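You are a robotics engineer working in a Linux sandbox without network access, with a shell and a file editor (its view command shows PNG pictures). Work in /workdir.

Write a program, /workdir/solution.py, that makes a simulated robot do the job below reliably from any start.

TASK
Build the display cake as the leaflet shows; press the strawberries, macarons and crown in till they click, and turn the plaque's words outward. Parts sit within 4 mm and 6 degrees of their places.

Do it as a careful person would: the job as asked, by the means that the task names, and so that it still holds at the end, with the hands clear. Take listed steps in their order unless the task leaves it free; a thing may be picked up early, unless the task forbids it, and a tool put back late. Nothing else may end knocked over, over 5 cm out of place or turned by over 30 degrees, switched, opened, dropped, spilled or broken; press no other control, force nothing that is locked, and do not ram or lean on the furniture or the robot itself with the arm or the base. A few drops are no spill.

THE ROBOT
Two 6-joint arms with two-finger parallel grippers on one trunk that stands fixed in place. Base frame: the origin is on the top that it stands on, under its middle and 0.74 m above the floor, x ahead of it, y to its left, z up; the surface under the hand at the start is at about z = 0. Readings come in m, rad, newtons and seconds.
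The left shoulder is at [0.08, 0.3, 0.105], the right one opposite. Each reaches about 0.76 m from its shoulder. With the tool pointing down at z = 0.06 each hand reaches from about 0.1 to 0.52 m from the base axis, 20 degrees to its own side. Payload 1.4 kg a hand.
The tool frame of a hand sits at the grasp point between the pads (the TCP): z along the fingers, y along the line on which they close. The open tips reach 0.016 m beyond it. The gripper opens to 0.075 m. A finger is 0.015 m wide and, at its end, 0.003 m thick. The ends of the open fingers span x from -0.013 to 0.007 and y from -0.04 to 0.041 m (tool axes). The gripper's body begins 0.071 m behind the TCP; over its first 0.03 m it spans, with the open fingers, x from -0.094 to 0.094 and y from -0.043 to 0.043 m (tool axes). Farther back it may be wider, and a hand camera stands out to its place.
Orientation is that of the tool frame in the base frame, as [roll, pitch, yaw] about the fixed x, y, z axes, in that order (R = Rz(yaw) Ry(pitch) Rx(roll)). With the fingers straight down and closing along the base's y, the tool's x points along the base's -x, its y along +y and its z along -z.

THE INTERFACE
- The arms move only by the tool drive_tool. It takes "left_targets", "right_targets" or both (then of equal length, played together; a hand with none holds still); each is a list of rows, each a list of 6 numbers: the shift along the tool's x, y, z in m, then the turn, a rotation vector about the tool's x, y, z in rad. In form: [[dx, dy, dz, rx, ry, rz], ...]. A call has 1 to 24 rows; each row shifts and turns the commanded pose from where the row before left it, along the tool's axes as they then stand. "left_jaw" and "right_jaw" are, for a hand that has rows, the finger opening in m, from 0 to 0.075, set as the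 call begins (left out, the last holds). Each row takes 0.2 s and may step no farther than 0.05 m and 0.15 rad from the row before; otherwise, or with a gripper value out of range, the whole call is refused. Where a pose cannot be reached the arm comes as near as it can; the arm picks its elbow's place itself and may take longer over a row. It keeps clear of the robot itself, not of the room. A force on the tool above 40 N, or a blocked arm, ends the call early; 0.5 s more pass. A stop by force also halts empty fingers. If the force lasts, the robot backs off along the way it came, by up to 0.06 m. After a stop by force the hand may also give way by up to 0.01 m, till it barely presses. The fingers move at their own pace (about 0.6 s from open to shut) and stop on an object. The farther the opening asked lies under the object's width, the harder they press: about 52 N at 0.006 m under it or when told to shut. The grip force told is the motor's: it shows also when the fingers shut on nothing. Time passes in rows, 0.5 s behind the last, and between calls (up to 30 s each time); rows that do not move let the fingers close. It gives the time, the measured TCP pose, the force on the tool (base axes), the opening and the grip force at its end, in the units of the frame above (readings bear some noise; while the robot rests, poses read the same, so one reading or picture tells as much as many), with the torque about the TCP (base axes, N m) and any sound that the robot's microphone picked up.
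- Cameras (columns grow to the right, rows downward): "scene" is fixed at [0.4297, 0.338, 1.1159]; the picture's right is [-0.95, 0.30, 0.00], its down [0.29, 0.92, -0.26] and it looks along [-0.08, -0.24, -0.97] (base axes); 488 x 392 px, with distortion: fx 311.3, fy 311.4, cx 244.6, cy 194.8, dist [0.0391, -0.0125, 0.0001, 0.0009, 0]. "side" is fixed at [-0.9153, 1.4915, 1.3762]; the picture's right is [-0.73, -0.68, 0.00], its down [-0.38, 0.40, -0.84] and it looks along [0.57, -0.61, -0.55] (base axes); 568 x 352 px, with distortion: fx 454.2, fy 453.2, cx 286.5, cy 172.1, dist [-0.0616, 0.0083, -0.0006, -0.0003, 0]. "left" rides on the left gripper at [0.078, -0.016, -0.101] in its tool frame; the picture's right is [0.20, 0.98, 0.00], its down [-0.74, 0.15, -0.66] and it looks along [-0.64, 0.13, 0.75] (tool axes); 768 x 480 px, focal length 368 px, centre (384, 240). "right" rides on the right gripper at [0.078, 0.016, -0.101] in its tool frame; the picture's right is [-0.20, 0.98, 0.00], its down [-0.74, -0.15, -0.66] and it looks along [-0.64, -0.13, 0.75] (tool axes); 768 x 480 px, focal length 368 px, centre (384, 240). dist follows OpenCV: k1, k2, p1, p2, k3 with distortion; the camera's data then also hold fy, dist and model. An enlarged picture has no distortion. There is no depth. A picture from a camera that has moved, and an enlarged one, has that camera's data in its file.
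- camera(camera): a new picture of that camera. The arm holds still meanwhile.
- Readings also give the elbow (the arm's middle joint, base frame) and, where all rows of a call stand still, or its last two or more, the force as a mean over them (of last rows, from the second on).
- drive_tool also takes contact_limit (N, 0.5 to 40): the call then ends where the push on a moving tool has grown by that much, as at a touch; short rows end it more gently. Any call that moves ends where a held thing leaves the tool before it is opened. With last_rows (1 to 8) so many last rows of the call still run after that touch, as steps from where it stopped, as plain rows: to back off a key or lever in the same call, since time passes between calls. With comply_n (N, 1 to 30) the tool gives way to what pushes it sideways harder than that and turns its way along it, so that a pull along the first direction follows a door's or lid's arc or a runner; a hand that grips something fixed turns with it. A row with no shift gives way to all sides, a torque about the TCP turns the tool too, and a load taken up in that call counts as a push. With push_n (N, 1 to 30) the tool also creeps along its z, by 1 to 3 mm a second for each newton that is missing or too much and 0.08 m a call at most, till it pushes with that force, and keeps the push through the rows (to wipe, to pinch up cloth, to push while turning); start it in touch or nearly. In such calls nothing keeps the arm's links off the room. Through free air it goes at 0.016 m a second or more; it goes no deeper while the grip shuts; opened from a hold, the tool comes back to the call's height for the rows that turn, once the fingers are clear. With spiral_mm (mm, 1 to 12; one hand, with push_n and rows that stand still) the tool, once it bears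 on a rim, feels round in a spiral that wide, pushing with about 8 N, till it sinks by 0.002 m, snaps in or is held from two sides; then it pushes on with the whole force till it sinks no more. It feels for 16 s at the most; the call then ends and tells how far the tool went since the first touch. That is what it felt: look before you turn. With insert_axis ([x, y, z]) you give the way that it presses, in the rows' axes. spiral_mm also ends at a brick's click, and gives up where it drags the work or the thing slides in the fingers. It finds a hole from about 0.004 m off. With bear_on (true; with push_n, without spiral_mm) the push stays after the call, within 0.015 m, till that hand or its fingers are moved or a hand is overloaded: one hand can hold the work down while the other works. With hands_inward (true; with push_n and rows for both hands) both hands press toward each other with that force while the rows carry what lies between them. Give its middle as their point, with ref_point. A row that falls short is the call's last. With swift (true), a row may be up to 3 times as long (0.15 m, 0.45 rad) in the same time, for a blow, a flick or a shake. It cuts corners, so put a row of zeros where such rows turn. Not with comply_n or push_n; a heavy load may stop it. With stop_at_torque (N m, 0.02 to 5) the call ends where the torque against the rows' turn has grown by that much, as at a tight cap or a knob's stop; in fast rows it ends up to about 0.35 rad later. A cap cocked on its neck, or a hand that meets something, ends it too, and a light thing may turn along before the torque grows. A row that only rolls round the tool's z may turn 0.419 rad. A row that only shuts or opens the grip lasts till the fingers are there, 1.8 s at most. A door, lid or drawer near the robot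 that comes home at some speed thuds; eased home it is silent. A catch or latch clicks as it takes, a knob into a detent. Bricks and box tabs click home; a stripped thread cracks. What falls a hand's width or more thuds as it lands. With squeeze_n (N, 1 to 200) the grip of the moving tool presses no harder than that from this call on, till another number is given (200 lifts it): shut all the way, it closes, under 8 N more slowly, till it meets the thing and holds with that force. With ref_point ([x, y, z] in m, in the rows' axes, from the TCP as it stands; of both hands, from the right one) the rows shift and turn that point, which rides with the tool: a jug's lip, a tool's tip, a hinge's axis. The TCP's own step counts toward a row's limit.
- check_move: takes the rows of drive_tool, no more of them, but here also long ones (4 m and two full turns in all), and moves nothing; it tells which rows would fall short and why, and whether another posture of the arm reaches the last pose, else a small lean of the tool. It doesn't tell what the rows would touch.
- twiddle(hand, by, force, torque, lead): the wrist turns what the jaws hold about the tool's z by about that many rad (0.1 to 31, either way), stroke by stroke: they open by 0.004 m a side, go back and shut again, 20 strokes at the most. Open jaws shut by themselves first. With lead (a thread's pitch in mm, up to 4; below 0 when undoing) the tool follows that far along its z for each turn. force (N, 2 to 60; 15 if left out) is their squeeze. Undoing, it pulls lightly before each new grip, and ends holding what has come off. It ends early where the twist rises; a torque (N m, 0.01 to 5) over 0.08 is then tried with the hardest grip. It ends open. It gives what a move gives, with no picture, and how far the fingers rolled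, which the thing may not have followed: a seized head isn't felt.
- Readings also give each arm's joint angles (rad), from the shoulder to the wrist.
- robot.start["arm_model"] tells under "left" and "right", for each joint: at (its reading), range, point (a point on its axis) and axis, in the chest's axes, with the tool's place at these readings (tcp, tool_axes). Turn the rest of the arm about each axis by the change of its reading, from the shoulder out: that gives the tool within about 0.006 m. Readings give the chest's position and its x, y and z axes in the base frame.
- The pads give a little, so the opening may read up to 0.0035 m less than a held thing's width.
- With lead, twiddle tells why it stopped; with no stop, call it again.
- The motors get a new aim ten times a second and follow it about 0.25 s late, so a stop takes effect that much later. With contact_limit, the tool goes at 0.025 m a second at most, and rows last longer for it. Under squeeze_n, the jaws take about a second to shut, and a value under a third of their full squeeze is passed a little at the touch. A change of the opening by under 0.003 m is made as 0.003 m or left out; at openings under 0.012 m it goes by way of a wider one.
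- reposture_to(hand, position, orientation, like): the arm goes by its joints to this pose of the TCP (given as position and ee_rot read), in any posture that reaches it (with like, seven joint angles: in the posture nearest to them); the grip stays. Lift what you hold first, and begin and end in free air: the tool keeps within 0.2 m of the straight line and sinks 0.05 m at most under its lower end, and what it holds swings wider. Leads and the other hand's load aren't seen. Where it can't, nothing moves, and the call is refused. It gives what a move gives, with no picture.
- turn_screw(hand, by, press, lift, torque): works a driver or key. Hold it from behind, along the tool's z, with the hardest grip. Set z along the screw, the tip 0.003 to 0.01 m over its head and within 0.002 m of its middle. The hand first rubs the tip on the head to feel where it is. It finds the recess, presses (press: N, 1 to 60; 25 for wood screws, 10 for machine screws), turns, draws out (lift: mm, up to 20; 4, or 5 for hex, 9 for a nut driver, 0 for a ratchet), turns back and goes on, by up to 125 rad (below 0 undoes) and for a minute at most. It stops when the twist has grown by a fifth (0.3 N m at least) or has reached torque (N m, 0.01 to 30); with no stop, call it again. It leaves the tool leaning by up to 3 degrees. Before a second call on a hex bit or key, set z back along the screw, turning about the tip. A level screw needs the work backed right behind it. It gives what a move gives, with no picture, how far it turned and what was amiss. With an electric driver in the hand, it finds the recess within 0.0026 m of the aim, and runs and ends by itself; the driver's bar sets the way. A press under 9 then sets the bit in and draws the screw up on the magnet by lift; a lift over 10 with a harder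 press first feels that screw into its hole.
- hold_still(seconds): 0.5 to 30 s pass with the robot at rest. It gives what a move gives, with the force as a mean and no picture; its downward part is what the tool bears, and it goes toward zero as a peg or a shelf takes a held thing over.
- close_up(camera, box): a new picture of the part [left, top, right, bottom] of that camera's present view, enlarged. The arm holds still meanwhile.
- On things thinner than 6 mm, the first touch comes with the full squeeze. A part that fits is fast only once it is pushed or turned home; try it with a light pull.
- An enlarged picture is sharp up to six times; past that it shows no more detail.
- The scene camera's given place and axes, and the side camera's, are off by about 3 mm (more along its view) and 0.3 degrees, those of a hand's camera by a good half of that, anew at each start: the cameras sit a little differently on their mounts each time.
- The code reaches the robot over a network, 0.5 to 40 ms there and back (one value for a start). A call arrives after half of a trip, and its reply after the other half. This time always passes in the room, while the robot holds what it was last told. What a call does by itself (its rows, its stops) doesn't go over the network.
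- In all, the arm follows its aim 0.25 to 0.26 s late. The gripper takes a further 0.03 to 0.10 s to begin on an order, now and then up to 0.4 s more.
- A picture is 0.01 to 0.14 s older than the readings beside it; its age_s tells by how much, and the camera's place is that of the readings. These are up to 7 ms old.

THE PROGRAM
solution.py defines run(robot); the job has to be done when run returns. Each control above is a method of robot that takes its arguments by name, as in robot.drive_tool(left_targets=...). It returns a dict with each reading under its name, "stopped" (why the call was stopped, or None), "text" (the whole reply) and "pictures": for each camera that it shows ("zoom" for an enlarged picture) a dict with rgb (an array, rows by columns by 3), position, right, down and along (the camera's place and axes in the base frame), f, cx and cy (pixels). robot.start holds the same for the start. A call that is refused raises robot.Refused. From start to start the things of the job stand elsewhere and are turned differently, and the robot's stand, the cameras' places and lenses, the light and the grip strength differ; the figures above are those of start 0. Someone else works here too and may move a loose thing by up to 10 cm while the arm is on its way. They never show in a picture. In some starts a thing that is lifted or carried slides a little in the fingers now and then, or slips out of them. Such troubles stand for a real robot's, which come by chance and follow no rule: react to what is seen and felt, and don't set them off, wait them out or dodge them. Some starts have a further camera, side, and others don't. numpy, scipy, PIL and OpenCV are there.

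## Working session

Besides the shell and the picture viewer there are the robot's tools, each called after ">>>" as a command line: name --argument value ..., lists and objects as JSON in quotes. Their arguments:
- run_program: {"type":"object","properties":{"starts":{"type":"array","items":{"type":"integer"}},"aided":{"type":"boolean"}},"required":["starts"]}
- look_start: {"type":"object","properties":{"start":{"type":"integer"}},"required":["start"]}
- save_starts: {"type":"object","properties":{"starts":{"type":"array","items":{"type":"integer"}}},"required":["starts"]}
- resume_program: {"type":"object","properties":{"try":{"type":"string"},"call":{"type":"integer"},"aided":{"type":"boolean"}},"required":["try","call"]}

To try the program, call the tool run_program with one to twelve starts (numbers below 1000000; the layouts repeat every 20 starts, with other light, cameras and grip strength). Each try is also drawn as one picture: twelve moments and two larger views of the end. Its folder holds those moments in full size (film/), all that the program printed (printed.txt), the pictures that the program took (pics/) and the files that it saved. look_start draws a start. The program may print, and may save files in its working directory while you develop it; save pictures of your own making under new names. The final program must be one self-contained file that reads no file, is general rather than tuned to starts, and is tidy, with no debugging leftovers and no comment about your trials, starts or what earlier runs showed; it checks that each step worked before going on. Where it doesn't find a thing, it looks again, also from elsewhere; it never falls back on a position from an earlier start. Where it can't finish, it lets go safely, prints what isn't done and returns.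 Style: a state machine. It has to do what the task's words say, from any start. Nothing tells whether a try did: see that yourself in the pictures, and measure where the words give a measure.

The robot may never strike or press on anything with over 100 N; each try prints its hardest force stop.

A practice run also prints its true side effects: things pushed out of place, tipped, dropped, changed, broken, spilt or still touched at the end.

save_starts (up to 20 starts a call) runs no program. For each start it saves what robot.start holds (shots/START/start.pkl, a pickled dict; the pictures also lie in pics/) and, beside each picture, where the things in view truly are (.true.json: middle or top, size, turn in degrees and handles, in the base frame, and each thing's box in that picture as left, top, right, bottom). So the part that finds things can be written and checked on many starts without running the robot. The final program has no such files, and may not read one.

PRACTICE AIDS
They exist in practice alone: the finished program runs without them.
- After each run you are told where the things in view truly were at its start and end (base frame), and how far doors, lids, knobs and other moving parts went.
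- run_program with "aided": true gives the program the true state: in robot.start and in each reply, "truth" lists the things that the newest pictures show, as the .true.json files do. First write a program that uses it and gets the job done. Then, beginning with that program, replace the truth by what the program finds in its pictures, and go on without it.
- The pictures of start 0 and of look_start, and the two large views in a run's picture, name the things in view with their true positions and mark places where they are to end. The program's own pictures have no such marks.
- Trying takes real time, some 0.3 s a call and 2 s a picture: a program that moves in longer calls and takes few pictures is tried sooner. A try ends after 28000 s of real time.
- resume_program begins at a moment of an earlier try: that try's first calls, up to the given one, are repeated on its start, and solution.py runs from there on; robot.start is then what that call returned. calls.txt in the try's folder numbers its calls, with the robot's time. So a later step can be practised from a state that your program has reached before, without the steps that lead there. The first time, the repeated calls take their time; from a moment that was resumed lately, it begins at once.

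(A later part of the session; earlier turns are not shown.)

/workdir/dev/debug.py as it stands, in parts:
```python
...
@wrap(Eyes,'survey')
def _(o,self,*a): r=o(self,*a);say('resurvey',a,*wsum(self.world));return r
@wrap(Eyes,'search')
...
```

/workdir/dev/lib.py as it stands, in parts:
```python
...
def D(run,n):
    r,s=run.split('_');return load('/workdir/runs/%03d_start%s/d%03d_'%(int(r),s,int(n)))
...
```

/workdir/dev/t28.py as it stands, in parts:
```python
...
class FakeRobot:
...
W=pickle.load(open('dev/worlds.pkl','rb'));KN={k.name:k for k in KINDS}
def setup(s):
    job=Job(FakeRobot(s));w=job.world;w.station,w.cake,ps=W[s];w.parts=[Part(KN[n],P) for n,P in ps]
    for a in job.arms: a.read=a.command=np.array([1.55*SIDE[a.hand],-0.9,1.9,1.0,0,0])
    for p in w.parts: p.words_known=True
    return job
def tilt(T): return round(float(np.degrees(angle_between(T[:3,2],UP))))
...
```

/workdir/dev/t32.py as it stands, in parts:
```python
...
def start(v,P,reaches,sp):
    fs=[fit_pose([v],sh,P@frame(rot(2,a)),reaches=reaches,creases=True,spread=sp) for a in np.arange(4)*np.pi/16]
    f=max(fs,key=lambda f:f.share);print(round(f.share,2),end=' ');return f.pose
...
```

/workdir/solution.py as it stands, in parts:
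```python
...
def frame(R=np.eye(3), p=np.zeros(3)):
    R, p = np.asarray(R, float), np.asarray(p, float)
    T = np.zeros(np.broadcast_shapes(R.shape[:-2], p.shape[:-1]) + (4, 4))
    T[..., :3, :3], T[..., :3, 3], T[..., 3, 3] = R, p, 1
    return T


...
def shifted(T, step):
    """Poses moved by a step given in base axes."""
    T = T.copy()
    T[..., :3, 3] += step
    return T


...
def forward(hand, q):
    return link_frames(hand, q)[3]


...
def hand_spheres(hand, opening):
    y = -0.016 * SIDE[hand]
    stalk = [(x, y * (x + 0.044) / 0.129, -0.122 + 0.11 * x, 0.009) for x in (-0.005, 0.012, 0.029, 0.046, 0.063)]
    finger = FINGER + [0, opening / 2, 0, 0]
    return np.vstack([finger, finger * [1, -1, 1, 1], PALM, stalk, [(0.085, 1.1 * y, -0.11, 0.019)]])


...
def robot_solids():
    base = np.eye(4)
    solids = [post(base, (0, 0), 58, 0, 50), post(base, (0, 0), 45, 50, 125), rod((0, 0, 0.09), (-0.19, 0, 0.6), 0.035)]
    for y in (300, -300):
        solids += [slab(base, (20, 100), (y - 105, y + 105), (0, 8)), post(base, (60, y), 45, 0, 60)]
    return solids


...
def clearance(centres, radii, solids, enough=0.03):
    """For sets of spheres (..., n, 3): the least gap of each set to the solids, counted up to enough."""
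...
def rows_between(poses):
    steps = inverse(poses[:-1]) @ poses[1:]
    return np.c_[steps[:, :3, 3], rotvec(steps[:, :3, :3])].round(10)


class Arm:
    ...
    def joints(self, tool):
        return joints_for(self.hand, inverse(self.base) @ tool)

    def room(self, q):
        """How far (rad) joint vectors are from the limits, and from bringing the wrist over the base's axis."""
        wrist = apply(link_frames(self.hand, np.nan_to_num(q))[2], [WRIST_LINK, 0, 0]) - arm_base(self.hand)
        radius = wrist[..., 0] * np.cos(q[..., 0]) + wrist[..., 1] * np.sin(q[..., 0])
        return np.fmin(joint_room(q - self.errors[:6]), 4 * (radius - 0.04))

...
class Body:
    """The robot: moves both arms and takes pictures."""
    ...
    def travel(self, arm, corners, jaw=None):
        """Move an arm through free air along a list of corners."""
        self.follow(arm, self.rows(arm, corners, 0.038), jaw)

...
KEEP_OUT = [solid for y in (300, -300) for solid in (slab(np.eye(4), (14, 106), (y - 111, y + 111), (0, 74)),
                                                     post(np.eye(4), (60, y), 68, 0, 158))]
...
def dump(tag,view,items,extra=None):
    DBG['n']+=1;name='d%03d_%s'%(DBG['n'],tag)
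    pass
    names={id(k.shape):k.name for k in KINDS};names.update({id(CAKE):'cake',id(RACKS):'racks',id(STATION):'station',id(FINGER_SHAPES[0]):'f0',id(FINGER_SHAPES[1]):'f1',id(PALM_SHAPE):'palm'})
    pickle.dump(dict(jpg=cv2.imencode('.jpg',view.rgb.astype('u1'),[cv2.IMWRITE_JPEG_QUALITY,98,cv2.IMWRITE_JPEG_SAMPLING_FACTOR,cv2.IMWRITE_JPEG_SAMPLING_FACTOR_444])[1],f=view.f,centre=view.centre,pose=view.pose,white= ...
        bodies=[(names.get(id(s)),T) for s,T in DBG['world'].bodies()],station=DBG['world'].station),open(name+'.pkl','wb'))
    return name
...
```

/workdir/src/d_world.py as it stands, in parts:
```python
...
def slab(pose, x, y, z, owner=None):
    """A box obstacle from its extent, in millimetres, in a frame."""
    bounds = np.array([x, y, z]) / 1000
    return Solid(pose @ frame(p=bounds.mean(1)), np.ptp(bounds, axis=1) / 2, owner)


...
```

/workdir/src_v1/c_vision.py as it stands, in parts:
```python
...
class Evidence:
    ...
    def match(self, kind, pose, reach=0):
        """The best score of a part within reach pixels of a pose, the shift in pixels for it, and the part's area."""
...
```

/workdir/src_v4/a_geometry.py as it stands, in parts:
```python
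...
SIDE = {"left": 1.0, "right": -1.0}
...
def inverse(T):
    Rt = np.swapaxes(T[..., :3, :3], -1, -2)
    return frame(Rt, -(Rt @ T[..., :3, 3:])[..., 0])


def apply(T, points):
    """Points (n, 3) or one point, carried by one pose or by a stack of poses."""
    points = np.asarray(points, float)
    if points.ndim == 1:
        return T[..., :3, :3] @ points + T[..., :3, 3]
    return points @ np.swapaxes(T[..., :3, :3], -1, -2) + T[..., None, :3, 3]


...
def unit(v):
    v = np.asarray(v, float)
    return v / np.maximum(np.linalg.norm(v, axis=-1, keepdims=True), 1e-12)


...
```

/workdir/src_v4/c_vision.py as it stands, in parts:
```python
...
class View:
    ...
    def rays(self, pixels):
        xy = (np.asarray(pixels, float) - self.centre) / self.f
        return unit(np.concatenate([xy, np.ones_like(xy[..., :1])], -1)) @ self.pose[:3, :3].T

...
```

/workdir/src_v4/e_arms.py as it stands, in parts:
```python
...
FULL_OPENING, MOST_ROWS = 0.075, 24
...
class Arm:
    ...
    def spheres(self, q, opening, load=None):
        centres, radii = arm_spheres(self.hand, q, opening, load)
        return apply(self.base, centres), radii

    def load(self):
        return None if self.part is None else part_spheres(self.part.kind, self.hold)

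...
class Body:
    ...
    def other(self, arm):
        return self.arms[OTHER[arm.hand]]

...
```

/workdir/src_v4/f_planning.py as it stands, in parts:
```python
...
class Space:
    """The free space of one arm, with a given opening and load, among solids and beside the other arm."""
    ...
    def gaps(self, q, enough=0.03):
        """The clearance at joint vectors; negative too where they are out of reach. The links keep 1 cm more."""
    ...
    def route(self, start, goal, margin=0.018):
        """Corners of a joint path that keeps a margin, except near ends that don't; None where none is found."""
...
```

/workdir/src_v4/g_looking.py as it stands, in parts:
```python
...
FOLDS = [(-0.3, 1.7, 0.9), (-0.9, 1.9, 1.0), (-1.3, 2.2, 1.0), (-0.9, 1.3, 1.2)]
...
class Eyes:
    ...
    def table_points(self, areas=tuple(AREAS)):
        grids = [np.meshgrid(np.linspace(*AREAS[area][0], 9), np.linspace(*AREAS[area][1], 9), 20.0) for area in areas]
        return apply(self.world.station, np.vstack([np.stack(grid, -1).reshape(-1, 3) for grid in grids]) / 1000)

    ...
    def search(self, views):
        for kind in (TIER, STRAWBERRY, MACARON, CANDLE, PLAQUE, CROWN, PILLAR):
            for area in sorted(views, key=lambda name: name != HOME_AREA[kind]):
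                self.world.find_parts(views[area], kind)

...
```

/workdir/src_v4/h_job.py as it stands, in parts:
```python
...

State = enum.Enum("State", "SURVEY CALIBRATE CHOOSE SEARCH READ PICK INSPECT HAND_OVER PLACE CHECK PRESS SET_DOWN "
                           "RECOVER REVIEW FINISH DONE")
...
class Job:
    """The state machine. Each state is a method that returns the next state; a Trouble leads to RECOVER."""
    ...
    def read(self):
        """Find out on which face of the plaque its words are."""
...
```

```bash
cd /workdir && cat > dev/sum.py <<'EOF'
# compact story of runs: sum.py 15 [start..]
import sys,glob,re
run=int(sys.argv[1])
for d in sorted(glob.glob('runs/%03d_start*'%run),key=lambda d:int(d.split('start')[1])):
    if sys.argv[2:] and d.split('start')[1] not in sys.argv[2:]: continue
    out=[];print('==',d)
    for l in open(d+'/printed.txt'):
        l=l.rstrip();m=re.match(r'\[ *(\d+)\] (.*)',l)
        if not m: out.append('\n  !! '+l[:150]+'\n  ');continue
        t,r=m.groups();w=r.split()
        if w[0]=='PICK': out.append('| %s %s%s %s%s(%s)'%(t,w[2][:2],w[4],w[1][0].upper(),w[w.index('angle')+1],w[w.index('merit')+1][:-2]))
        elif w[0]=='HAND_OVER': out.append('H'+w[w.index('angle')+1])
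        elif w[0]=='PLACE': out.append('P%s(%s)'%(w[3],w[w.index('merit')+1][:-2]))
        elif w[0]=='lower': out.append('in' if w[1]=='True' else 'MISS')
        elif w[0]=='>>': out.append('snap' if 'snap' in r and len(r)<30 else '<%s>'%re.sub(r'hand out of reach.*?\(','',r[3:])[:70])
        elif w[0]=='survey' or (w[0]=='resurvey' and '{}' not in r): out.append(r[:r.index('cake')])
        elif w[0] in('PRESS','SET_DOWN','SEARCH','DONE'): out.append(w[0]+'@'+t)
        elif re.match(r'd\d+_',w[0]):
            m=re.search(r'TRUE err \[(.*?)\] tilt (\d+)/(\d+)',r);bad='NONE' in r or 'False' in r
            if m:
                e=max(abs(float(x)) for x in m.group(1).split());a,b=int(m.group(2)),int(m.group(3));dt=abs(a-b)
                if 'pillar' in r: dt=min(dt,abs(180-a-b))
                if (e>5 or dt>6) and e<40: out.append('%s(e%.0f t%d/%d%s)'%(w[0][1:9],e,a,b,' NONE'*bad));continue
            if bad: out.append(w[0][1:9]+':'+('NONE' if 'NONE' in r else 'False'))
            elif 'seat' in w[0] and (float(w[2])<0.6 or int(w[4])<41): out.append('%s(sh%s n%s)'%(w[0][1:],w[2],w[4]))
    print(' '.join(out))
EOF
python3 dev/sum.py 15; cat /tmp/t28b.txt | python3 -c "
import sys,re
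for l in sys.stdin:
    h,*r=l.split('|')
    print(' '.join(h.split()[:2]),[x.strip() for x in [h]+r if 'NO' in x or 'SETD' in x or any(int(m)<-11 for m in re.findall(r'\((-?\d+)\)',x))])"
```

```text
== runs/015_start0
survey {}  | 149 pi2 R20(-0) 005_held:NONE P10(-0) 007_held:NONE in | 180 pi1 R30(-0) P11(-0) in | 209 pi1 R30(-0) 014_look(e8 t5/0) P9(-0) in | 239 pi89 R-70(-10) H20 P8(-0) in | 297 ti0 R40(-2) P12(-2) in | 329 cr1 L40(-3) 039_held:NONE P13(-1) in snap | 368 ca0 R40(-1) P16(-1) in | 397 ca0 R40(-3) P17(-4) in | 425 ca0 R40(-4) P15(-6) in | 456 ca0 L60(-10) 061_held(e2 t8/1) P14(-6) MISS MISS 067_held(e2 t3/11) MISS in | 541 pl2 L10(-5) P18(-1) 079_held:NONE MISS 081_held:NONE in DONE@590 
  !! Not done: strawberry, strawberry, strawberry, strawberry, macaron, macaron, macaron, macaron
  
== runs/015_start1
survey {'crown': 1}  resurvey () {'crown': 1}  | 131 pi1 R20(-0) P10(-0) 013_held:NONE in | 177 pi0 R20(-0) P11(-0) in | 205 pi0 R20(-0) 021_held:NONE P9(-0) in | 235 pi89 R-60(-10) H30 P8(-0) in | 293 ti0 R30(-1) P12(-2) in | 326 cr5 L40(-3) P13(-2) MISS in snap | 382 ca0 R40(-1) P16(-1) 055_held(e3 t18/0) 056_held(e3 t13/0) P16(-2) 058_held(e3 t1/13) MISS 060_held(e3 t5/12) in | 425 ca0 R40(-3) P15(-4) in | 455 ca0 R40(-3) 068_held(e2 t8/0) P17(-4) in | 484 ca0 R40(-7) P14(-3) in | 525 pl1 L10(-5) P18(-1) 085_held:NONE in DONE@557 
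  !! Not done: strawberry, strawberry, strawberry, strawberry, macaron, macaron, macaron, macaron
  
== runs/015_start9
survey {'pillar': 1, 'tier': 1, 'crown': 1}  
  !! calibrate: the cake was moved
   resurvey () {'tier': 1, 'crown': 1}  resurvey () {'crown': 1}  resurvey () {'crown': 1}  resurvey ('side',) {'crown': 1}  | 238 pi1 R20(-0) P10(-0) 019_held:NONE in | 271 pi1 R20(-0) P11(-0) in | 304 pi91 R90(-9) 026_look:NONE 
  !! pick: the pillar isn't where it was
   resurvey () {'pillar': 1}  | 308 pi92 R-80(-14) H20 033_held(e20 t96/49 NONE) P9(-0) <>> left row 4: the arm would meet the other arm; short by 0.004 m and > 
  !! place: the left arm was stopped: the arm can't go there
   036_chec:NONE 040_held:NONE P9(-1) <>> left row 7: the arm would meet the other arm; short by 0.009 m and > 
  !! place: the left arm was stopped: the arm can't go there
   <>> left row 1: the arm would meet the other arm; short by 0.017 m and > 
  !! recover: the left arm was stopped: the arm can't go there
   046_held(e14 t7/41 NONE) P9(-1) 048_held:NONE <>> left row 8: the arm would meet the other arm; short by 0.009 m and > 
  !! place: the left arm was stopped: the arm can't go there
   052_held(e16 t90/46 NONE) P8(-3) <>> left row 14: the arm would meet the other arm; short by 0.012 m and> 
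  !! place: the left arm was stopped: the arm can't go there
   056_held:NONE P8(-4) <>> left row 3: the arm would meet the other arm; short by 0.014 m and > 
  !! place: the left arm was stopped: the arm can't go there
   <>> left row 1: the arm would meet the other arm; short by 0.014 m and > 
  !! finish: the left arm was stopped: the arm can't go there
   DONE@416 
  !! Not done: strawberry, strawberry, strawberry, strawberry, macaron, macaron, macaron, macaron, pillar, pillar, tier, crown, candle, candle, candle, can
  
== runs/015_start11
survey {}  | 145 pi1 R20(-0) P10(-0) in | 175 pi1 R20(-0) P11(-0) in | 206 pi0 R20(-0) 015_held:NONE P9(-0) in | 233 pi0 R30(-0) P8(-0) in | 268 ti0 R30(-1) P12(-1) in | 300 cr44 L40(-3) P13(-2) MISS MISS MISS in snap | 376 ca0 R30(-1) P16(-1) in | 402 ca0 R40(-3) P14(-4) in | 432 ca0 R40(-3) P15(-4) MISS 064_held(e2 t18/5) 065_held(e4 t20/5 NONE) P15(-4) 067_held(e4 t13/23) in | 476 ca0 R40(-3) P17(-3) in | 514 pl1 L10(-5) P18(-1) 082_held:NONE in DONE@555 
  !! Not done: strawberry, strawberry, strawberry, strawberry, macaron, macaron, macaron, macaron
  
1 20s ['st108 L-130(-39) H10(-6) P(-2)', 'NO strawberry 1/1', 'ma35 L-40(-17) H50(-11) P(-3)', 'pi87 R-70(-12) H20(-2) P(-1)', 'NO crown 1/1']
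2 24s ['st107 L140(-12) H20(-8) P(-3)', 'st107 L110(-20) H40(-13) P(-4)']
3 35s ['cr86 L-80(-20) H40(-12) P(-2)p-6']
4 34s ['st107 L150(-12) H30(-8) P(-3)', 'st109 L130(-21) H30(-12) P(-3)', 'NO strawberry 1/0']
5 23s []
6 24s ['ma34 L-40(-15) H50(-11) P(-2)']
7 23s ['st97 L130(-14) H20(-9) P(-2)', 'pi86 R-80(-13) H30(-2) P(-1)']
8 19s ['st90 L100(-16) H20(-10) P(-2)', 'NO pillar 1/0']
9 17s ['st108 L-130(-12) H20(-6) P(-2)', 'st110 L-110(-15) H20(-7) P(-2)', 'NO macaron 1/1', 'NO pillar 2/2', 'NO tier 1/1', 'NO crown 1/1']
10 23s ['st108 L110(-20) H30(-11) P(-2)', 'NO strawberry 1/1']
12 20s ['st89 L-100(-12) H30(-11) P(-2)', 'pi93 R-60(-15) H30(-2) P(-2)']
13 24s ['st109 L-110(-14) H10(-6) P(-2)']
15 22s ['st95 L-100(-13) H20(-9) P(-3)']
16 22s ['st109 R-70(-17) H30(-10) P(-2)']
17 23s []
18 24s ['st89 L70(-12) P(-6)', 'pi88 R-70(-19) H30(-2) P(-1)']
19 31s []
```

```bash
cd /workdir && head -16 runs/015_start9/printed.txt | cut -c1-260; grep -h "calib" runs/015_start{0,1,11}/printed.txt | cut -c1-200; ls runs/015_start9/pics | head -30 | tr '\n' ' '; cat dev/show.py; python3 dev/show.py -c 3 -s 1.2 15_9:1 2 3 15_1:1 2 3
```

```text
[   6] survey {'pillar': 1, 'tier': 1, 'crown': 1} cake [328.3 -11.7] tilts ca0 ca0 ca0 ca0 pl0 st96 st107 st98 st107 ma2 ma3 ma2 ma38 pi92 pi1 pi1
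[   6] CALIBRATE
[  82] calib left True [ 15.   2.  -5. -16. -16. -80.  -7.   9.  -1.  -1. -10.  -0.  -1.   2.  -1.  -1.   0.] [0.3 0.6 0.3 0.2 0.5 0.9] [198. 181. 161.]
[  82] CALIBRATE
[ 136] calib right False [ 10.  -1.   2. -27. -10.  -9.  -4.   6.   1.  -2. -11.  -2.  -0.  -0.   1.  -1.  -0.] [0.7 0.5 0.9 0.4 0.3 0.2] [258. 227. 194.]
calibrate: the cake was moved
[ 136] resurvey () {'tier': 1, 'crown': 1} cake [328.4 -11.5] tilts ca0 ca0 ca0 ca0 pl0 st96 st107 st98 st107 ma2 ma3 ma2 ma38 pi92 pi1 pi1 pi91
[ 136] CALIBRATE
[ 207] calib right True [  9.  -3.   2. -25.  -9.  -9.  -4.   7.   1.  -0. -11.  -2.   0.  -0.   3.  -0.  -0.] [0.3 0.1 0.3 0.3 0.3 0.2] [245. 217. 186.]
[ 207] CALIBRATE
[ 207] resurvey () {'crown': 1} cake [328.4 -11.6] tilts ca0 ca0 ca0 ca0 pl0 st96 st107 st98 st107 ma2 ma3 ma2 ma38 pi92 pi1 pi1 pi91
[ 207] resurvey () {'crown': 1} cake [328.5 -11.5] tilts ca0 ca0 ca0 ca0 pl0 st96 st107 st98 st107 ma2 ma3 ma2 ma38 pi92 pi1 pi1 pi91
[ 207] resurvey ('side',) {'crown': 1} cake [328.5 -11.5] tilts ca0 ca0 ca0 ca0 pl0 st96 st107 st98 st107 ma2 ma3 ma2 ma38 pi92 pi1 pi1 pi91
[ 238] PICK right pillar tilt 1 at [ 379. -344.   46.] merit -0.2 angle 20 w 18 tool tilt 19 cpu 3.6
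[ 246] d016_look_pillar q0.80 sh0.96 moved [1.2 0.4 1.2] turned 1 TRUE err [0.4 0.7 0.7] tilt 0/0
[ 251]    take w 16.7 F [-1.1  0.3 -0.5] shift [ 0.  0. -0.]
[ 102] calib left True [ -3.   7.  -4.  30.  22.  36.  10. -13.  -1.  -6. -15.   0.  -1.  -0.   1.  -0.   0.] [0.7 0.6 0.6 0.5 0.8 0.3] [254. 230. 197.]
[ 149] calib right True [ -7.  -4.   0. -84.  15.  38. -16. -11.   0.  -9.  -9.  -1.   0.   1.  -0.  -0.   0.] [0.5 0.9 0.6 0.3 0.5 0.5] [208. 194. 162.]
[  76] calib left True [  5.  -1. -10. -59.  -2.  43. -17. -10.   2.   2.  -3.  -1.   0.   2.  -1.   2.   0.] [0.8 1.2 0.8 0.8 0.4 0.2] [210. 190. 159.]
[ 131] calib right True [ 13.   4.   5.  -3. -45.   0.   1.  -6.   0.  -2. -16.   1.  -1.   2.   1.   2.   0.] [0.5 0.4 0.4 0.2 0.4 0.4] [224. 211. 180.]
[  79] calib left True [  1.  11.  -0.   4.  -5.  16.  -0.  -0.  -0.   1. -19.  -1.  -0.  -0.   1.   0.   0.] [0.4 0.3 0.2 0.1 0.7 0.3] [257. 241. 198.]
[ 145] calib right True [ 2.  0. -4. 48.  1.  9.  9. -1. -2. -6. -8.  1. -0.  1. -2.  2.  0.] [0.3 0.4 0.3 0.4 0.3 0.4] [223. 205. 172.]
000_left.json 000_left.png 000_right.json 000_right.png 000_scene.json 000_scene.png 000_side.json 000_side.png 003_scene.json 003_scene.png 004_zoom.json 004_zoom.png 005_zoom.json 005_zoom.png 006_zoom.json 006_zoom.png 010_left.json 010_left.png 014_left.json 014_left.png 017_left.json 017_left.png 021_left.json 021_left.png 025_left.json 025_left.png 029_left.json 029_left.png 033_left.json 033_left.png # python3 dev/show.py [-c cols] [-s scale] [-l] RUN:n ...   draws dumped fits
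exec(open('dev/lib.py').read())
a=sys.argv[1:];opt={'-c':4,'-s':0.5}
for k in opt:
    if k in a: i=a.index(k);opt[k]=float(a[i+1]);del a[i:i+2]
lab='-l' in a;raw='-r' in a;a=[x for x in a if x not in('-l','-r')]
ims=[];run=None
for it in a:
    if ':' in it: run,it=it.split(':')
    r,s=run.split('_');d=load('runs/%03d_start%s/d%03d_'%(int(r),s,int(it)));S=shapes()
    ims.append(draw(d['view'],[] if raw else [(S[n],T) for n,T in d['items']]))
    if lab: ims.append(labels(d['view']))
mont(ims,int(opt['-c']),opt['-s'],'view/a.png')
```

View /workdir/view/a.png

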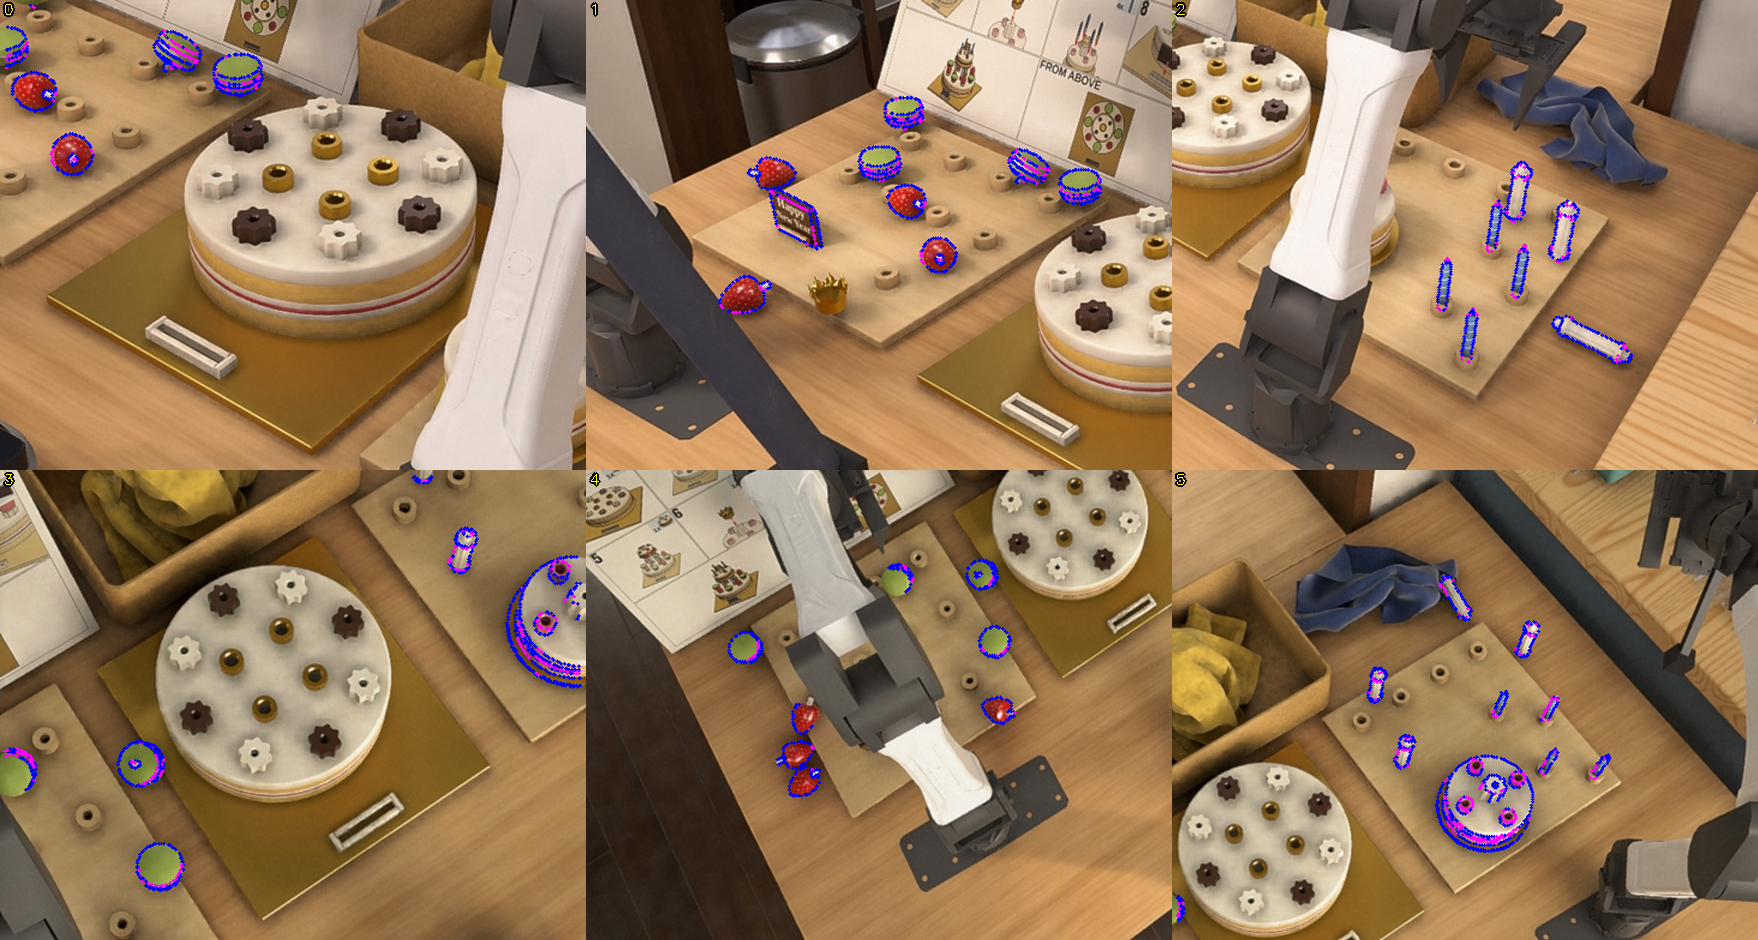

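```bash
cd /workdir && cat > dev/t46.py <<'EOF'
__name__='x'
exec(open('dev/t28.py').read())
for s in (9,1):
    job=setup(s);d=D('15_%d'%s,1);w=job.world;w.station=d['station'];w.parts=[];job=Job(FakeRobot(s));job.world.station=w.station;job.world.cake=w.cake;w=job.world
    print(job.eyes.poses['scene'][:3,3])
    for arm in job.arms:
        solids=w.solids()+[slab(w.station, (-260, 300), (-530, 530), (0, 92))]
        q = np.array([(yaw * SIDE[arm.hand], *fold, 0, 0) for yaw in (0, 0.3, 0.6, 1.1, 1.55, 2.0) for fold in FOLDS]);q=np.vstack([q,arm.q])
        sp=Space(arm, solids, FULL_OPENING, arm.load(), job.body.other(arm))
        eye=job.eyes.poses['scene'][:3,3];rays=unit(job.eyes.table_points()-eye)
        centres, radii = arm.spheres(q, arm.width, arm.load());along = (centres - eye) @ rays.T
        hidden = np.any(np.sum((centres - eye) ** 2, -1)[..., None] - along ** 2 < (radii[:, None] + 0.015) ** 2, 1).mean(1)
        print(s,arm.hand,(1000*sp.gaps(q,0.06)).astype(int),'\n',(hidden*100).astype(int),[sp.route(arm.q,q[i],0.03) is not None for i in np.argsort(hidden)[:4]])
EOF
python3 dev/t46.py; grep -n "drive_tool" runs/015_start9/log.txt | head -3; sed -n 40,62p runs/015_start9/printed.txt | cut -c1-200
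```

```text
[-0.3973 -0.5999  0.71  ]
9 left [   40    40 -1000 -1000    40    40 -1000 -1000    40    40 -1000 -1000    40    38 -1000 -1000    40    27 -1000 -1000    40    20 -1000 -1000     8] 
 [ 1  2  1  2  1  2  1  2  2  3  2  3  1  5  6  5  2  9 17 11  2 11 19 11  2] [True, False, False, True]
9 right [   40    40 -1000 -1000    40    40 -1000 -1000    40    38 -1000 -1000    40    28 -1000 -1000    40    20 -1000 -1000    40    18 -1000 -1000    12] 
 [30 37 39 39 32 41 46 34 32 48 51 32 34 54 53 37 37 53 58 37 44 47 48 28 14] [True, False, True, True]
[-0.0222  0.2083  1.135 ]
1 left [   40    30 -1000 -1000    40    30 -1000 -1000    40    27 -1000 -1000    40    21 -1000 -1000    40    18 -1000 -1000    40    18 -1000 -1000    10] 
 [13 13  8 10 13 11  7  9 12 11  6 11  9 11  8 12  9 15 12 19  9 21 20 29  9] [False, False, False, False]
1 right [   40    40 -1000 -1000    40    40 -1000 -1000    40    40 -1000 -1000    40    34 -1000 -1000    40    23 -1000 -1000    40    19 -1000 -1000    12] 
 [ 5  4  4  0  2  2  3  0  0  1  2  0  0  0  1  0  1  3  4  5  2  8 12 11 13] [False, False, False, False]
1:drive_tool {'left_targets': 10}
3:drive_tool {'left_targets': 24, 'left_jaw': 0.075}
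5:drive_tool {'left_targets': 3}
[ 317] d030_look_pillar q0.66 sh0.91 moved [0.2 0.4 2.3] turned 3 TRUE err [1.6 0.7 1.2] tilt 90/90
[ 322]    take w 16.5 F [-0.9  2.2  0.7] shift [-0.4 -0.9 -0.1]
[ 324] d031_held_pillar w16.5 q0.26 sh0.91 moved [-0.7 -0.1 -0.1] angle -80->-80 side -1.1 TRUE err [ 1.6 -0.   0.5] tilt 90/90
[ 324] HAND_OVER left  merit -1.0 angle 20 w 18 tool tilt 68 cpu 0.8
[ 335] d032_offered_pillar w16.4 q-0.04 sh0.85 moved [0.  0.7 0.4] angle -160->-163 side 1.3 TRUE err [-0.2  0.8  0.8] tilt 128/49
[ 340]    take w 16.7 F [0.9 0.2 0.2] shift [-0.5  0.   1.2]
[ 343] d033_held_pillar w16.7 NONE q-0.81 sh0.29 moved [-19.5  -0.5  -1.4] angle 20->-26 side -0.6 TRUE err [ 6.7 -1.6 20.2] tilt 96/49
[ 343] PLACE left seat 9 merit -0.7 angle 20 w 19 tool tilt 20 cpu 0.3
[ 346] d034_seat sh 0.89 n 109 [ -2.7  -1.4   0.1  -3.9   1.2 -12.2]
[ 346] d035_held_pillar w16.7 q0.11 sh0.84 moved [ 2.2 -0.6  0.2] angle 20->23 side 0.9 TRUE err [-1.9 -1.1 -0.3] tilt 5/5
[ 348]    >> left hand out of reach, approached as far as the arm can: row 4 (row 4: the arm would meet the other arm; short by 0.004 m and 0.017 rad)
place: the left arm was stopped: the arm can't go there
[ 353] d036_check_pillar False NONE q-0.32 sh0.48 [ 1. -0.  0.  2.  3. -2.] nominal TRUE err [ 2.  50.7 -0.5] tilt 0/0
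[ 353] resurvey () {} cake [328.5 -11.4] tilts ca0 ca0 ca0 ca0 pl0 st96 st107 st98 st107 ma2 ma3 ma2 ma38 cr1 pi2
[ 353] d040_held_pillar w16.7 NONE q-0.61 sh0.69 moved [ 0.   0.6 -0. ] angle 23->23 side 0.7 TRUE err [-0.1  1.4 -2.7] tilt 40/41
[ 353] PLACE left seat 9 merit -1.4 angle 23 w 19 tool tilt 24 cpu 0.2
[ 358] d041_seat sh 0.94 n 112 [ 0.2  0.9 -0.1 -1.3 -0.3 -2. ]
[ 358] d042_held_pillar w16.7 q0.35 sh0.80 moved [-0.6 -0.9  0.2] angle 23->24 side 0.8 TRUE err [ 1.   1.  -0.3] tilt 12/12
[ 360]    >> left hand out of reach, approached as far as the arm can: row 7 (row 7: the arm would meet the other arm; short by 0.009 m and 0.035 rad)
place: the left arm was stopped: the arm can't go there
[ 362]    >> left hand out of reach, approached as far as the arm can: row 1 (row 1: the arm would meet the other arm; short by 0.017 m and 0.07 rad)
recover: the left arm was stopped: the arm can't go there
[ 367] resurvey () {} cake [328.4 -11.5] tilts ca0 ca0 ca0 ca0 pl0 st96 st107 st98 st107 ma2 ma3 ma2 ma38 cr1 pi2
```

```bash
cd /workdir && python3 dev/show.py -c 4 -s 0.55 15_9:33 40 26 15_0:5 39 79 61 67 15_1:55 58 15_11:64 67; grep -A22 "PICK left crown" runs/015_start11/printed.txt | cut -c1-170
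```

```text
[ 300] PICK left crown tilt 44 at [269. 217.  24.] merit -3.2 angle 40 w 31 tool tilt 10 cpu 0.5
[ 308] d035_look_crown q0.61 sh0.66 moved [-2.  -6.9  2.9] turned 45 
[ 312] d036_look_crown q0.59 sh0.71 moved [ 2.  -1.2 -1.2] turned 1 
[ 318]    take w 28.1 F [-1.5 -0.5 -0.2] shift [ 2.  -0.1  1.3]
[ 320] d037_held_crown w28.1 q0.27 sh0.76 moved [ 1.7 -0.5 -2. ] angle 40->39 side 2.1 
[ 320] PLACE left seat 13 merit -2.2 angle 39 w 30 tool tilt 39 cpu 0.5
[ 323] d038_seat sh 0.84 n 130 [-0.1 -1.2  0.2  0.1 -0.1 -2.7]
[ 323] d039_held_crown w28.1 q0.42 sh0.76 moved [ 0.3 -0.2 -1.2] angle 39->39 side 2.2 
[ 330]    bear 6N 9.4, 6N 8.2, 5N 2.6
[ 330]    lower False [ -0.5   0.9   2.6 -16.4  -8.4  -4.1]
[ 331] d040_seat sh 0.78 n 123 [-0.5 -1.1  0.1 -0.2  1.4  3. ]
[ 331] d041_held_crown w28.1 q0.44 sh0.75 moved [ 0.2 -0.2  0.2] angle 39->39 side 2.1 
[ 340]    bear 6N 9.1, 9N 8.0, 5N 8.9
[ 340]    lower False [  0.6  -1.8   8.9 -40.7 -32.  -12. ]
[ 341] d042_seat sh 0.77 n 131 [ 1.2 -1.5  0.1  0.5  1.8 -8. ]
[ 341] d043_held_crown w28.1 q0.46 sh0.75 moved [-0.1 -0.   0.2] angle 39->39 side 2.4 
[ 350]    bear 6N 9.1, 7N 8.2, -1N 8.7
[ 350]    lower False [  2.7  -0.8   8.7 -26.6 -26.3  11.1]
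[ 352] d044_seat sh 0.83 n 131 [ 1.7 -1.9  0.1 -0.2  1.7 -7. ]
[ 352] d045_held_crown w28.1 q0.44 sh0.74 moved [ 0.3  0.3 -0.4] angle 39->39 side 2.3 
[ 360]    bear 5N 2.4, 3N 1.0, -2N 1.9
[ 360]    lower True [ 0.9  0.1  1.9 -9.8 -2.  -6.8]
[ 365]    >> heard: snap
```

View /workdir/view/a.png

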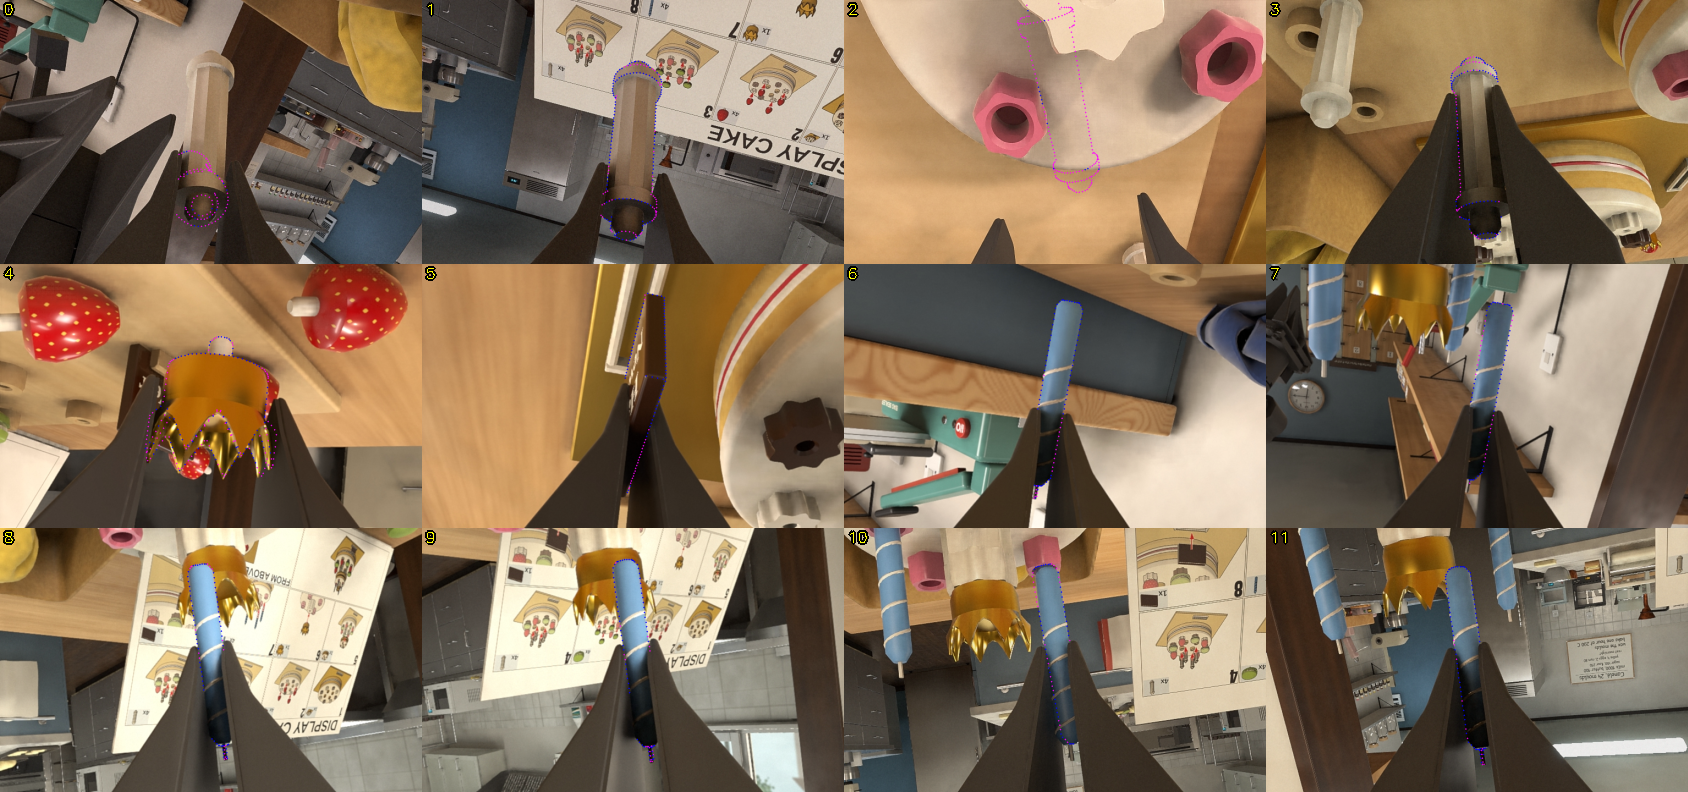

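```bash
cd /workdir && cat dev/t40.py | head -30; cat dev/x_self.py; cat > dev/t47.py <<'EOF'
__name__='x'
exec(open('dev/t28.py').read())
for s in W:
    st,ck,ps=W[s]
    for n,P in ps:
        c=apply(P,KN[n].shape.centre);d=np.hypot(c[0]-0.06,abs(c[1])-0.3)
        if d<0.15 or c[0]<0.17: print(s,n,(c*1000).round(),round(d*1000),tilt(P),end='; ')
print()
for s,k in((4,'strawberry'),(8,'pillar'),(1,'strawberry')): print(s,[((apply(P,KN[n].shape.centre)*1000).round().tolist(),(apply(inverse(W[s][0])@P,KN[n].shape.centre)*1000).round().tolist(),tilt(P)) for n,P in W[s][2] if n==k])
EOF
python3 dev/t47.py
```

```text
exec(open('dev/lib.py').read())
import re,collections
O=pickle.load(open('runs/014_start0/self.pkl','rb'));nf=2*len(FINGER)
names=['finger']*nf+['palm']*12+['motor']*3+['box']+['stalk']*5+['cam']+['upper']*4+['fore']*5+['wrist']*2
DATA=[]
for hand,path,oq,w,ow,text in O:
    m=re.search(r'\(row (\d+): ([^;]*); short by ([\d.]+) m',text)
    if m: DATA.append((hand,path,oq,w,ow,int(m.group(1)),m.group(2),float(m.group(3))))
    else: DATA.append((hand,path,oq,w,ow,None,None,0))
if __name__=='__main__':
  print(collections.Counter(d[6] for d in DATA));R=collections.defaultdict(list)
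  for hand,path,oq,w,ow,row,why,short in DATA:
    if row:
        P=forward(hand,path)[:,:3,3];fine=np.linspace(0,row,200);Q=np.array([np.interp(fine,np.arange(25),path[:,k]) for k in range(6)]).T
        d=np.linalg.norm(forward(hand,Q)[:,:3,3]-P[row],axis=1);i=np.nonzero(d>=short)[0];q=Q[i[-1] if len(i) else 0]
    else: q=path[-1]
    c,r=arm_spheres(hand,q,w);oc,orr=arm_spheres(OTHER[hand],oq,ow);G={}
    g=cdist(c,oc)-r[:,None]-orr;i,j=np.unravel_index(g.argmin(),g.shape);G[names[i]+'-o'+names[j]]=g.min()
    for nm,s in zip(['foot','neck','pole','plate','base','plate','base','obase'],robot_solids()+[post(np.eye(4),(60,-300*SIDE[hand]),40,0,140)]):
        g=s.distance(c)-r;G[names[g.argmin()]+'-'+nm]=min(g.min(),G.get(names[g.argmin()]+'-'+nm,1))
    g=cdist(c[:-LINKS],np.vstack([c[-LINKS:3-LINKS],arm_base(hand)]))-r[:-LINKS,None]-0.052;i,j=np.unravel_index(g.argmin(),g.shape);G[names[i]+'-own'+('U' if j<3 else 'S')]=g.min()
    k=min(G,key=G.get);R[(k,(why or 'ok')[-10:])].append(round(G[k]*1000))
  for k in sorted(R): v=R[k];print(k,len(v),np.percentile(v,[0,50,90,100]).round())

import pickle,re
def run(robot):
    body=Body(robot);L,R=body.arms['left'],body.arms['right'];rng=np.random.default_rng(0);out=[]
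    solids=robot_solids()+[post(np.eye(4),(60,y),40,0,140) for y in (300,-300)][:0]
    safe=np.array([0,-0.1,1.3,0.6,0,0.])
    body.travel({L:[safe],R:[safe]},0.04)
    def gaps(arm,q,other):
        sp=Space(arm,solids+[post(np.eye(4),(60,-300*SIDE[arm.hand]),40,0,140)],arm.width,None,body.other(arm));return sp.gaps(q,0.06)
    def probe(arm,count,centre,rad):
        n=0;t=0
        while n<count and t<40:
            t+=1
            T=frame(Rotation.from_quat(rng.normal(size=(6000,4))).as_matrix(),centre+rng.uniform(-1,1,(6000,3))*rad)
            q=arm.joints(T);q=q[(arm.room(q)>0.05)&(T[:,2,3]>0.01)&(T[:,2,2]<0.2)]
            g=gaps(arm,q,0)
            for goal in q[(g<0)&(g>-0.006)][:12]:
                near=goal+rng.normal(size=(300,6))*0.05/JOINT_COST;gn=gaps(arm,near,0);near=near[gn>=0.0399]
                if not len(near): continue
                pre=near[np.argmin(np.linalg.norm((near-goal)*JOINT_COST,axis=1))];pre=goal+1.4*(pre-goal)
                if gaps(arm,np.linspace(arm.command,pre,30),0).min()<0.0399: continue
                path=np.vstack([np.linspace(arm.command,pre,9),np.linspace(pre,goal,17)[1:]])
                try: r=robot.check_move(**{arm.hand+'_targets':rows_between(forward(arm.hand,path)).tolist()})
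                except robot.Refused as e: print(e);continue
                out.append((arm.hand,path,body.other(arm).read.copy(),arm.width,body.other(arm).width,r['text']));n+=1
        print(n,out[-1][-1][:400])
    probe(L,200,np.array([0.2,0.3,0.08]),np.array([0.12,0.2,0.08]))
    probe(R,60,np.array([0.2,-0.3,0.2]),np.array([0.15,0.2,0.2]))
    probe(R,80,np.array([0.05,-0.05,0.15]),np.array([0.15,0.15,0.15]))
    body.travel({L:[np.array([1.2,-0.9,1.9,1.0,0,0])]})
    probe(R,120,np.array([0.17,0.22,0.1]),np.array([0.1,0.12,0.1]))
    for T in (frame(rot(2,-1.2)@rot(1,1.9),[0.3,0,0.3]),frame(rot(2,-1.0)@rot(1,2.3)@rot(2,1.0),[0.3,0,0.25]),frame(rot(2,-1.4)@rot(1,1.6)@rot(2,-1.3),[0.3,0,0.3])):
        q=L.joints(T);print(q)
        body.travel({R:[safe-[0.5,0,0,0,0,0]]},0.03);body.travel({L:[safe,q]},0.015)
        probe(R,70,T[:3,3]-0.05*T[:3,2],np.array([0.12,0.12,0.1]))
    body.travel({L:[safe]})
    pickle.dump(out,open('self.pkl','wb'))
    for k in range(4):
        print('before',(R.read-R.command+R.lead)*1000)
        goal=R.read+rng.normal(size=6)*0.03*(k>1);T=forward('right',goal)
        r=body.note(robot.reposture_to(hand='right',position=T[:3,3].tolist(),orientation=Rotation.from_matrix(T[:3,:3]).as_euler('xyz').tolist(),like=body.reply['right_joint angles']))
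        print(r['t'],r['stopped'],(R.read-goal)*1000,r['text'][-200:])
        R.command,R.lead=goal,np.zeros(6)
        for d in (0.2,-0.2):
            body.travel({R:[safe+d]});print('  after',((R.read-R.command+R.lead)*1000).round(1))
2 strawberry [157. 383.  14.] 128 95; 3 strawberry [151. 147.  15.] 178 106; 3 crown [152. 266.  16.] 98 86; 4 strawberry [120. 371.  14.] 93 108; 5 strawberry [204. 264.  15.] 149 89; 7 strawberry [135. 164.  14.] 155 96; 7 crown [171. 228.  17.] 132 80; 8 strawberry [156.  95.  14.] 226 97; 9 strawberry [165. 299.  14.] 105 110; 11 strawberry [136. 267.  15.] 82 103; 13 crown [156.  95.  16.] 227 4; 15 crown [154. 226.  16.] 120 1; 16 strawberry [165. 246.  14.] 118 109; 17 tier [ 207. -311.   50.] 148 0; 17 strawberry [117. 126.  16.] 183 101; 17 crown [155. 198.  16.] 140 86; 18 strawberry [174. 214.  15.] 143 89; 19 strawberry [172. 260.  15.] 119 106; 
4 [([120.0, 371.0, 14.0], [-207.0, 271.0, 14.0], 108), ([269.0, 465.0, 25.0], [-50.0, 351.0, 25.0], 107), ([187.0, 469.0, 24.0], [-131.0, 363.0, 24.0], 109), ([250.0, 569.0, 15.0], [-59.0, 457.0, 15.0], 107)]
8 [([482.0, -324.0, 10.0], [151.0, -199.0, 10.0], 88), ([426.0, -559.0, 36.0], [120.0, -439.0, 36.0], 0), ([325.0, -510.0, 45.0], [15.0, -401.0, 45.0], 2), ([393.0, -360.0, 45.0], [66.0, -245.0, 45.0], 1)]
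1 [([208.0, 467.0, 14.0], [-98.0, 448.0, 14.0], 108), ([242.0, 464.0, 14.0], [-63.0, 443.0, 14.0], 94), ([277.0, 432.0, 23.0], [-31.0, 409.0, 23.0], 93)]
```

```bash
cd /workdir && cat > dev/x_self2.py <<'EOF'

import pickle,re
def run(robot):
    global KEEP_OUT
    body=Body(robot);L,R=body.arms['left'],body.arms['right'];rng=np.random.default_rng(0);out=[]
    solids=robot_solids();K=KEEP_OUT;KEEP_OUT=[]
    safe=np.array([0,-0.1,1.3,0.6,0,0.])
    for a in (L,R): body.travel(a,[safe],0.043)
    def probe(arm,count):
        n=0
        for t in range(60):
            a=rng.uniform(-1.5,1.5,4000);r=rng.uniform(0.065,0.15,4000)
            T=frame(Rotation.from_quat(rng.normal(size=(4000,4))).as_matrix(),np.c_[0.06+r*np.cos(a),0.3+r*np.sin(a),0*a+0.02])
            sp=Space(arm,solids+[slab(np.eye(4),(-900,900),(-900,900),(-100,0))],arm.width,None,body.other(arm))
            q=arm.joints(T);ok=sp.gaps(q)>0.002;T,q,a=T[ok],q[ok],a[ok];h=hand_spheres(arm.hand,arm.width)
            k=clearance(apply(T,h[:,:3]),h[:,3],K);ok=(k<0.002)&(k>-0.022)
            for P,goal,an in list(zip(T[ok],q[ok],a[ok]))[:20]:
                line=arm.joints(np.array([shifted(P,s*np.array([np.cos(an),np.sin(an),0.3])) for s in np.r_[0.07,np.linspace(0.034,0,18)]]))
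                if arm.room(line).min()<0.03: continue
                path=np.vstack([np.linspace(arm.command,line[0],7)[:-1],line])
                if clearance(apply(forward(arm.hand,path[:8]),h[:,:3]),h[:,3],K).min()<0.003: continue
                r=robot.check_move(**{arm.hand+'_targets':rows_between(forward(arm.hand,path)).tolist()})
                out.append((arm.hand,path,body.other(arm).read.copy(),arm.width,body.other(arm).width,r['text']));n+=1
                if n>=count: break
            if n>=count: break
        print(n,r.keys(),out[-1][-1][:400])
    probe(L,350)
    body.travel(L,[np.array([1.5,-0.3,1.7,0.9,0,0])])
    probe(R,200)
    pickle.dump(out,open('self.pkl','wb'))
    print(set(re.sub(r'[\d.]+','N',o[-1])[:150] for o in out if 'short by' not in o[-1]))
EOF
cat src/*.py dev/x_self2.py > solution.py
```

```text
(no output)
```

>>> run_program --starts '[4]' --aided true

```text
start 4: the program ran to its end; ended at 18 s after 435 calls; force stops 0; side effects: none; picture: runs/016_start4/film.png
truly, at the start (base frame, m): display cake middle [0.326, 0.118, 0.039], turned -85.0 degrees; cake pillar middle [0.427, -0.278, 0.046], turned 85.0 degrees; cake pillar middle [0.375, -0.258, 0.046], turned 57.0 degrees; cake pillar middle [0.484, -0.16, 0.046], turned 1.0 degrees; cake pillar middle [0.37, -0.323, 0.036], turned 17.0 degrees; upper tier middle [0.347, -0.115, 0.051], turned 122.0 degrees; model candle middle [0.378, -0.227, 0.039], turned -85.0 degrees; model candle middle [0.343, -0.278, 0.039], turned -85.0 degrees; greeting plaque middle [0.215, 0.449, 0.03], turned -85.0 degrees; model strawberry middle [0.188, 0.469, 0.023], turned -18.0 degrees; model macaron middle [0.413, 0.516, 0.025], turned -108.0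 degrees; model strawberry middle [0.27, 0.465, 0.023], turned 16.0 degrees; model macaron middle [0.348, 0.438, 0.025], turned -178.0 degrees; model strawberry middle [0.25, 0.569, 0.014], turned 111.0 degrees; model macaron middle [0.397, 0.383, 0.027], turned -85.0 degrees; model strawberry middle [0.12, 0.371, 0.013], turned -82.0 degrees
truly, at the end (base frame, m): display cake middle [0.326, 0.118, 0.039], turned -85.0 degrees; cake pillar middle [0.427, -0.278, 0.046], turned 85.0 degrees; cake pillar middle [0.375, -0.258, 0.046], turned 57.0 degrees; cake pillar middle [0.484, -0.16, 0.046], turned 1.0 degrees; cake pillar middle [0.37, -0.323, 0.036], turned 17.0 degrees; upper tier middle [0.347, -0.115, 0.051], turned 122.0 degrees; greeting plaque middle [0.215, 0.449, 0.03], turned -85.0 degrees; model strawberry middle [0.188, 0.469, 0.023], turned -18.0 degrees; model macaron middle [0.413, 0.516, 0.025], turned -108.0 degrees; model strawberry middle [0.27, 0.465, 0.023], turned 16.0 degrees; model macaron middle [0.348, 0.438, 0.025], turned -178.0 degrees; model strawberry middle [0.25, 0.569, 0.014], turned 111.0 degrees; model macaron middle [0.397, 0.383, 0.027], turned -85.0 degrees; model strawberry middle [0.12, 0.371, 0.013], turned -82.0 degrees; model macaron middle [0.398, 0.289, 0.025], turned -107.0 degrees; model crown middle [0.212, 0.386, 0.026], turned 27.0 degrees
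350 dict_keys(['stopped', 'text', 'every row is in reach', 'truth', 'pictures']) every row is in reach
82 dict_keys(['stopped', 'text', 'every row is in reach', 'truth', 'pictures']) every row is in reach
{'every row is in reach'}
```

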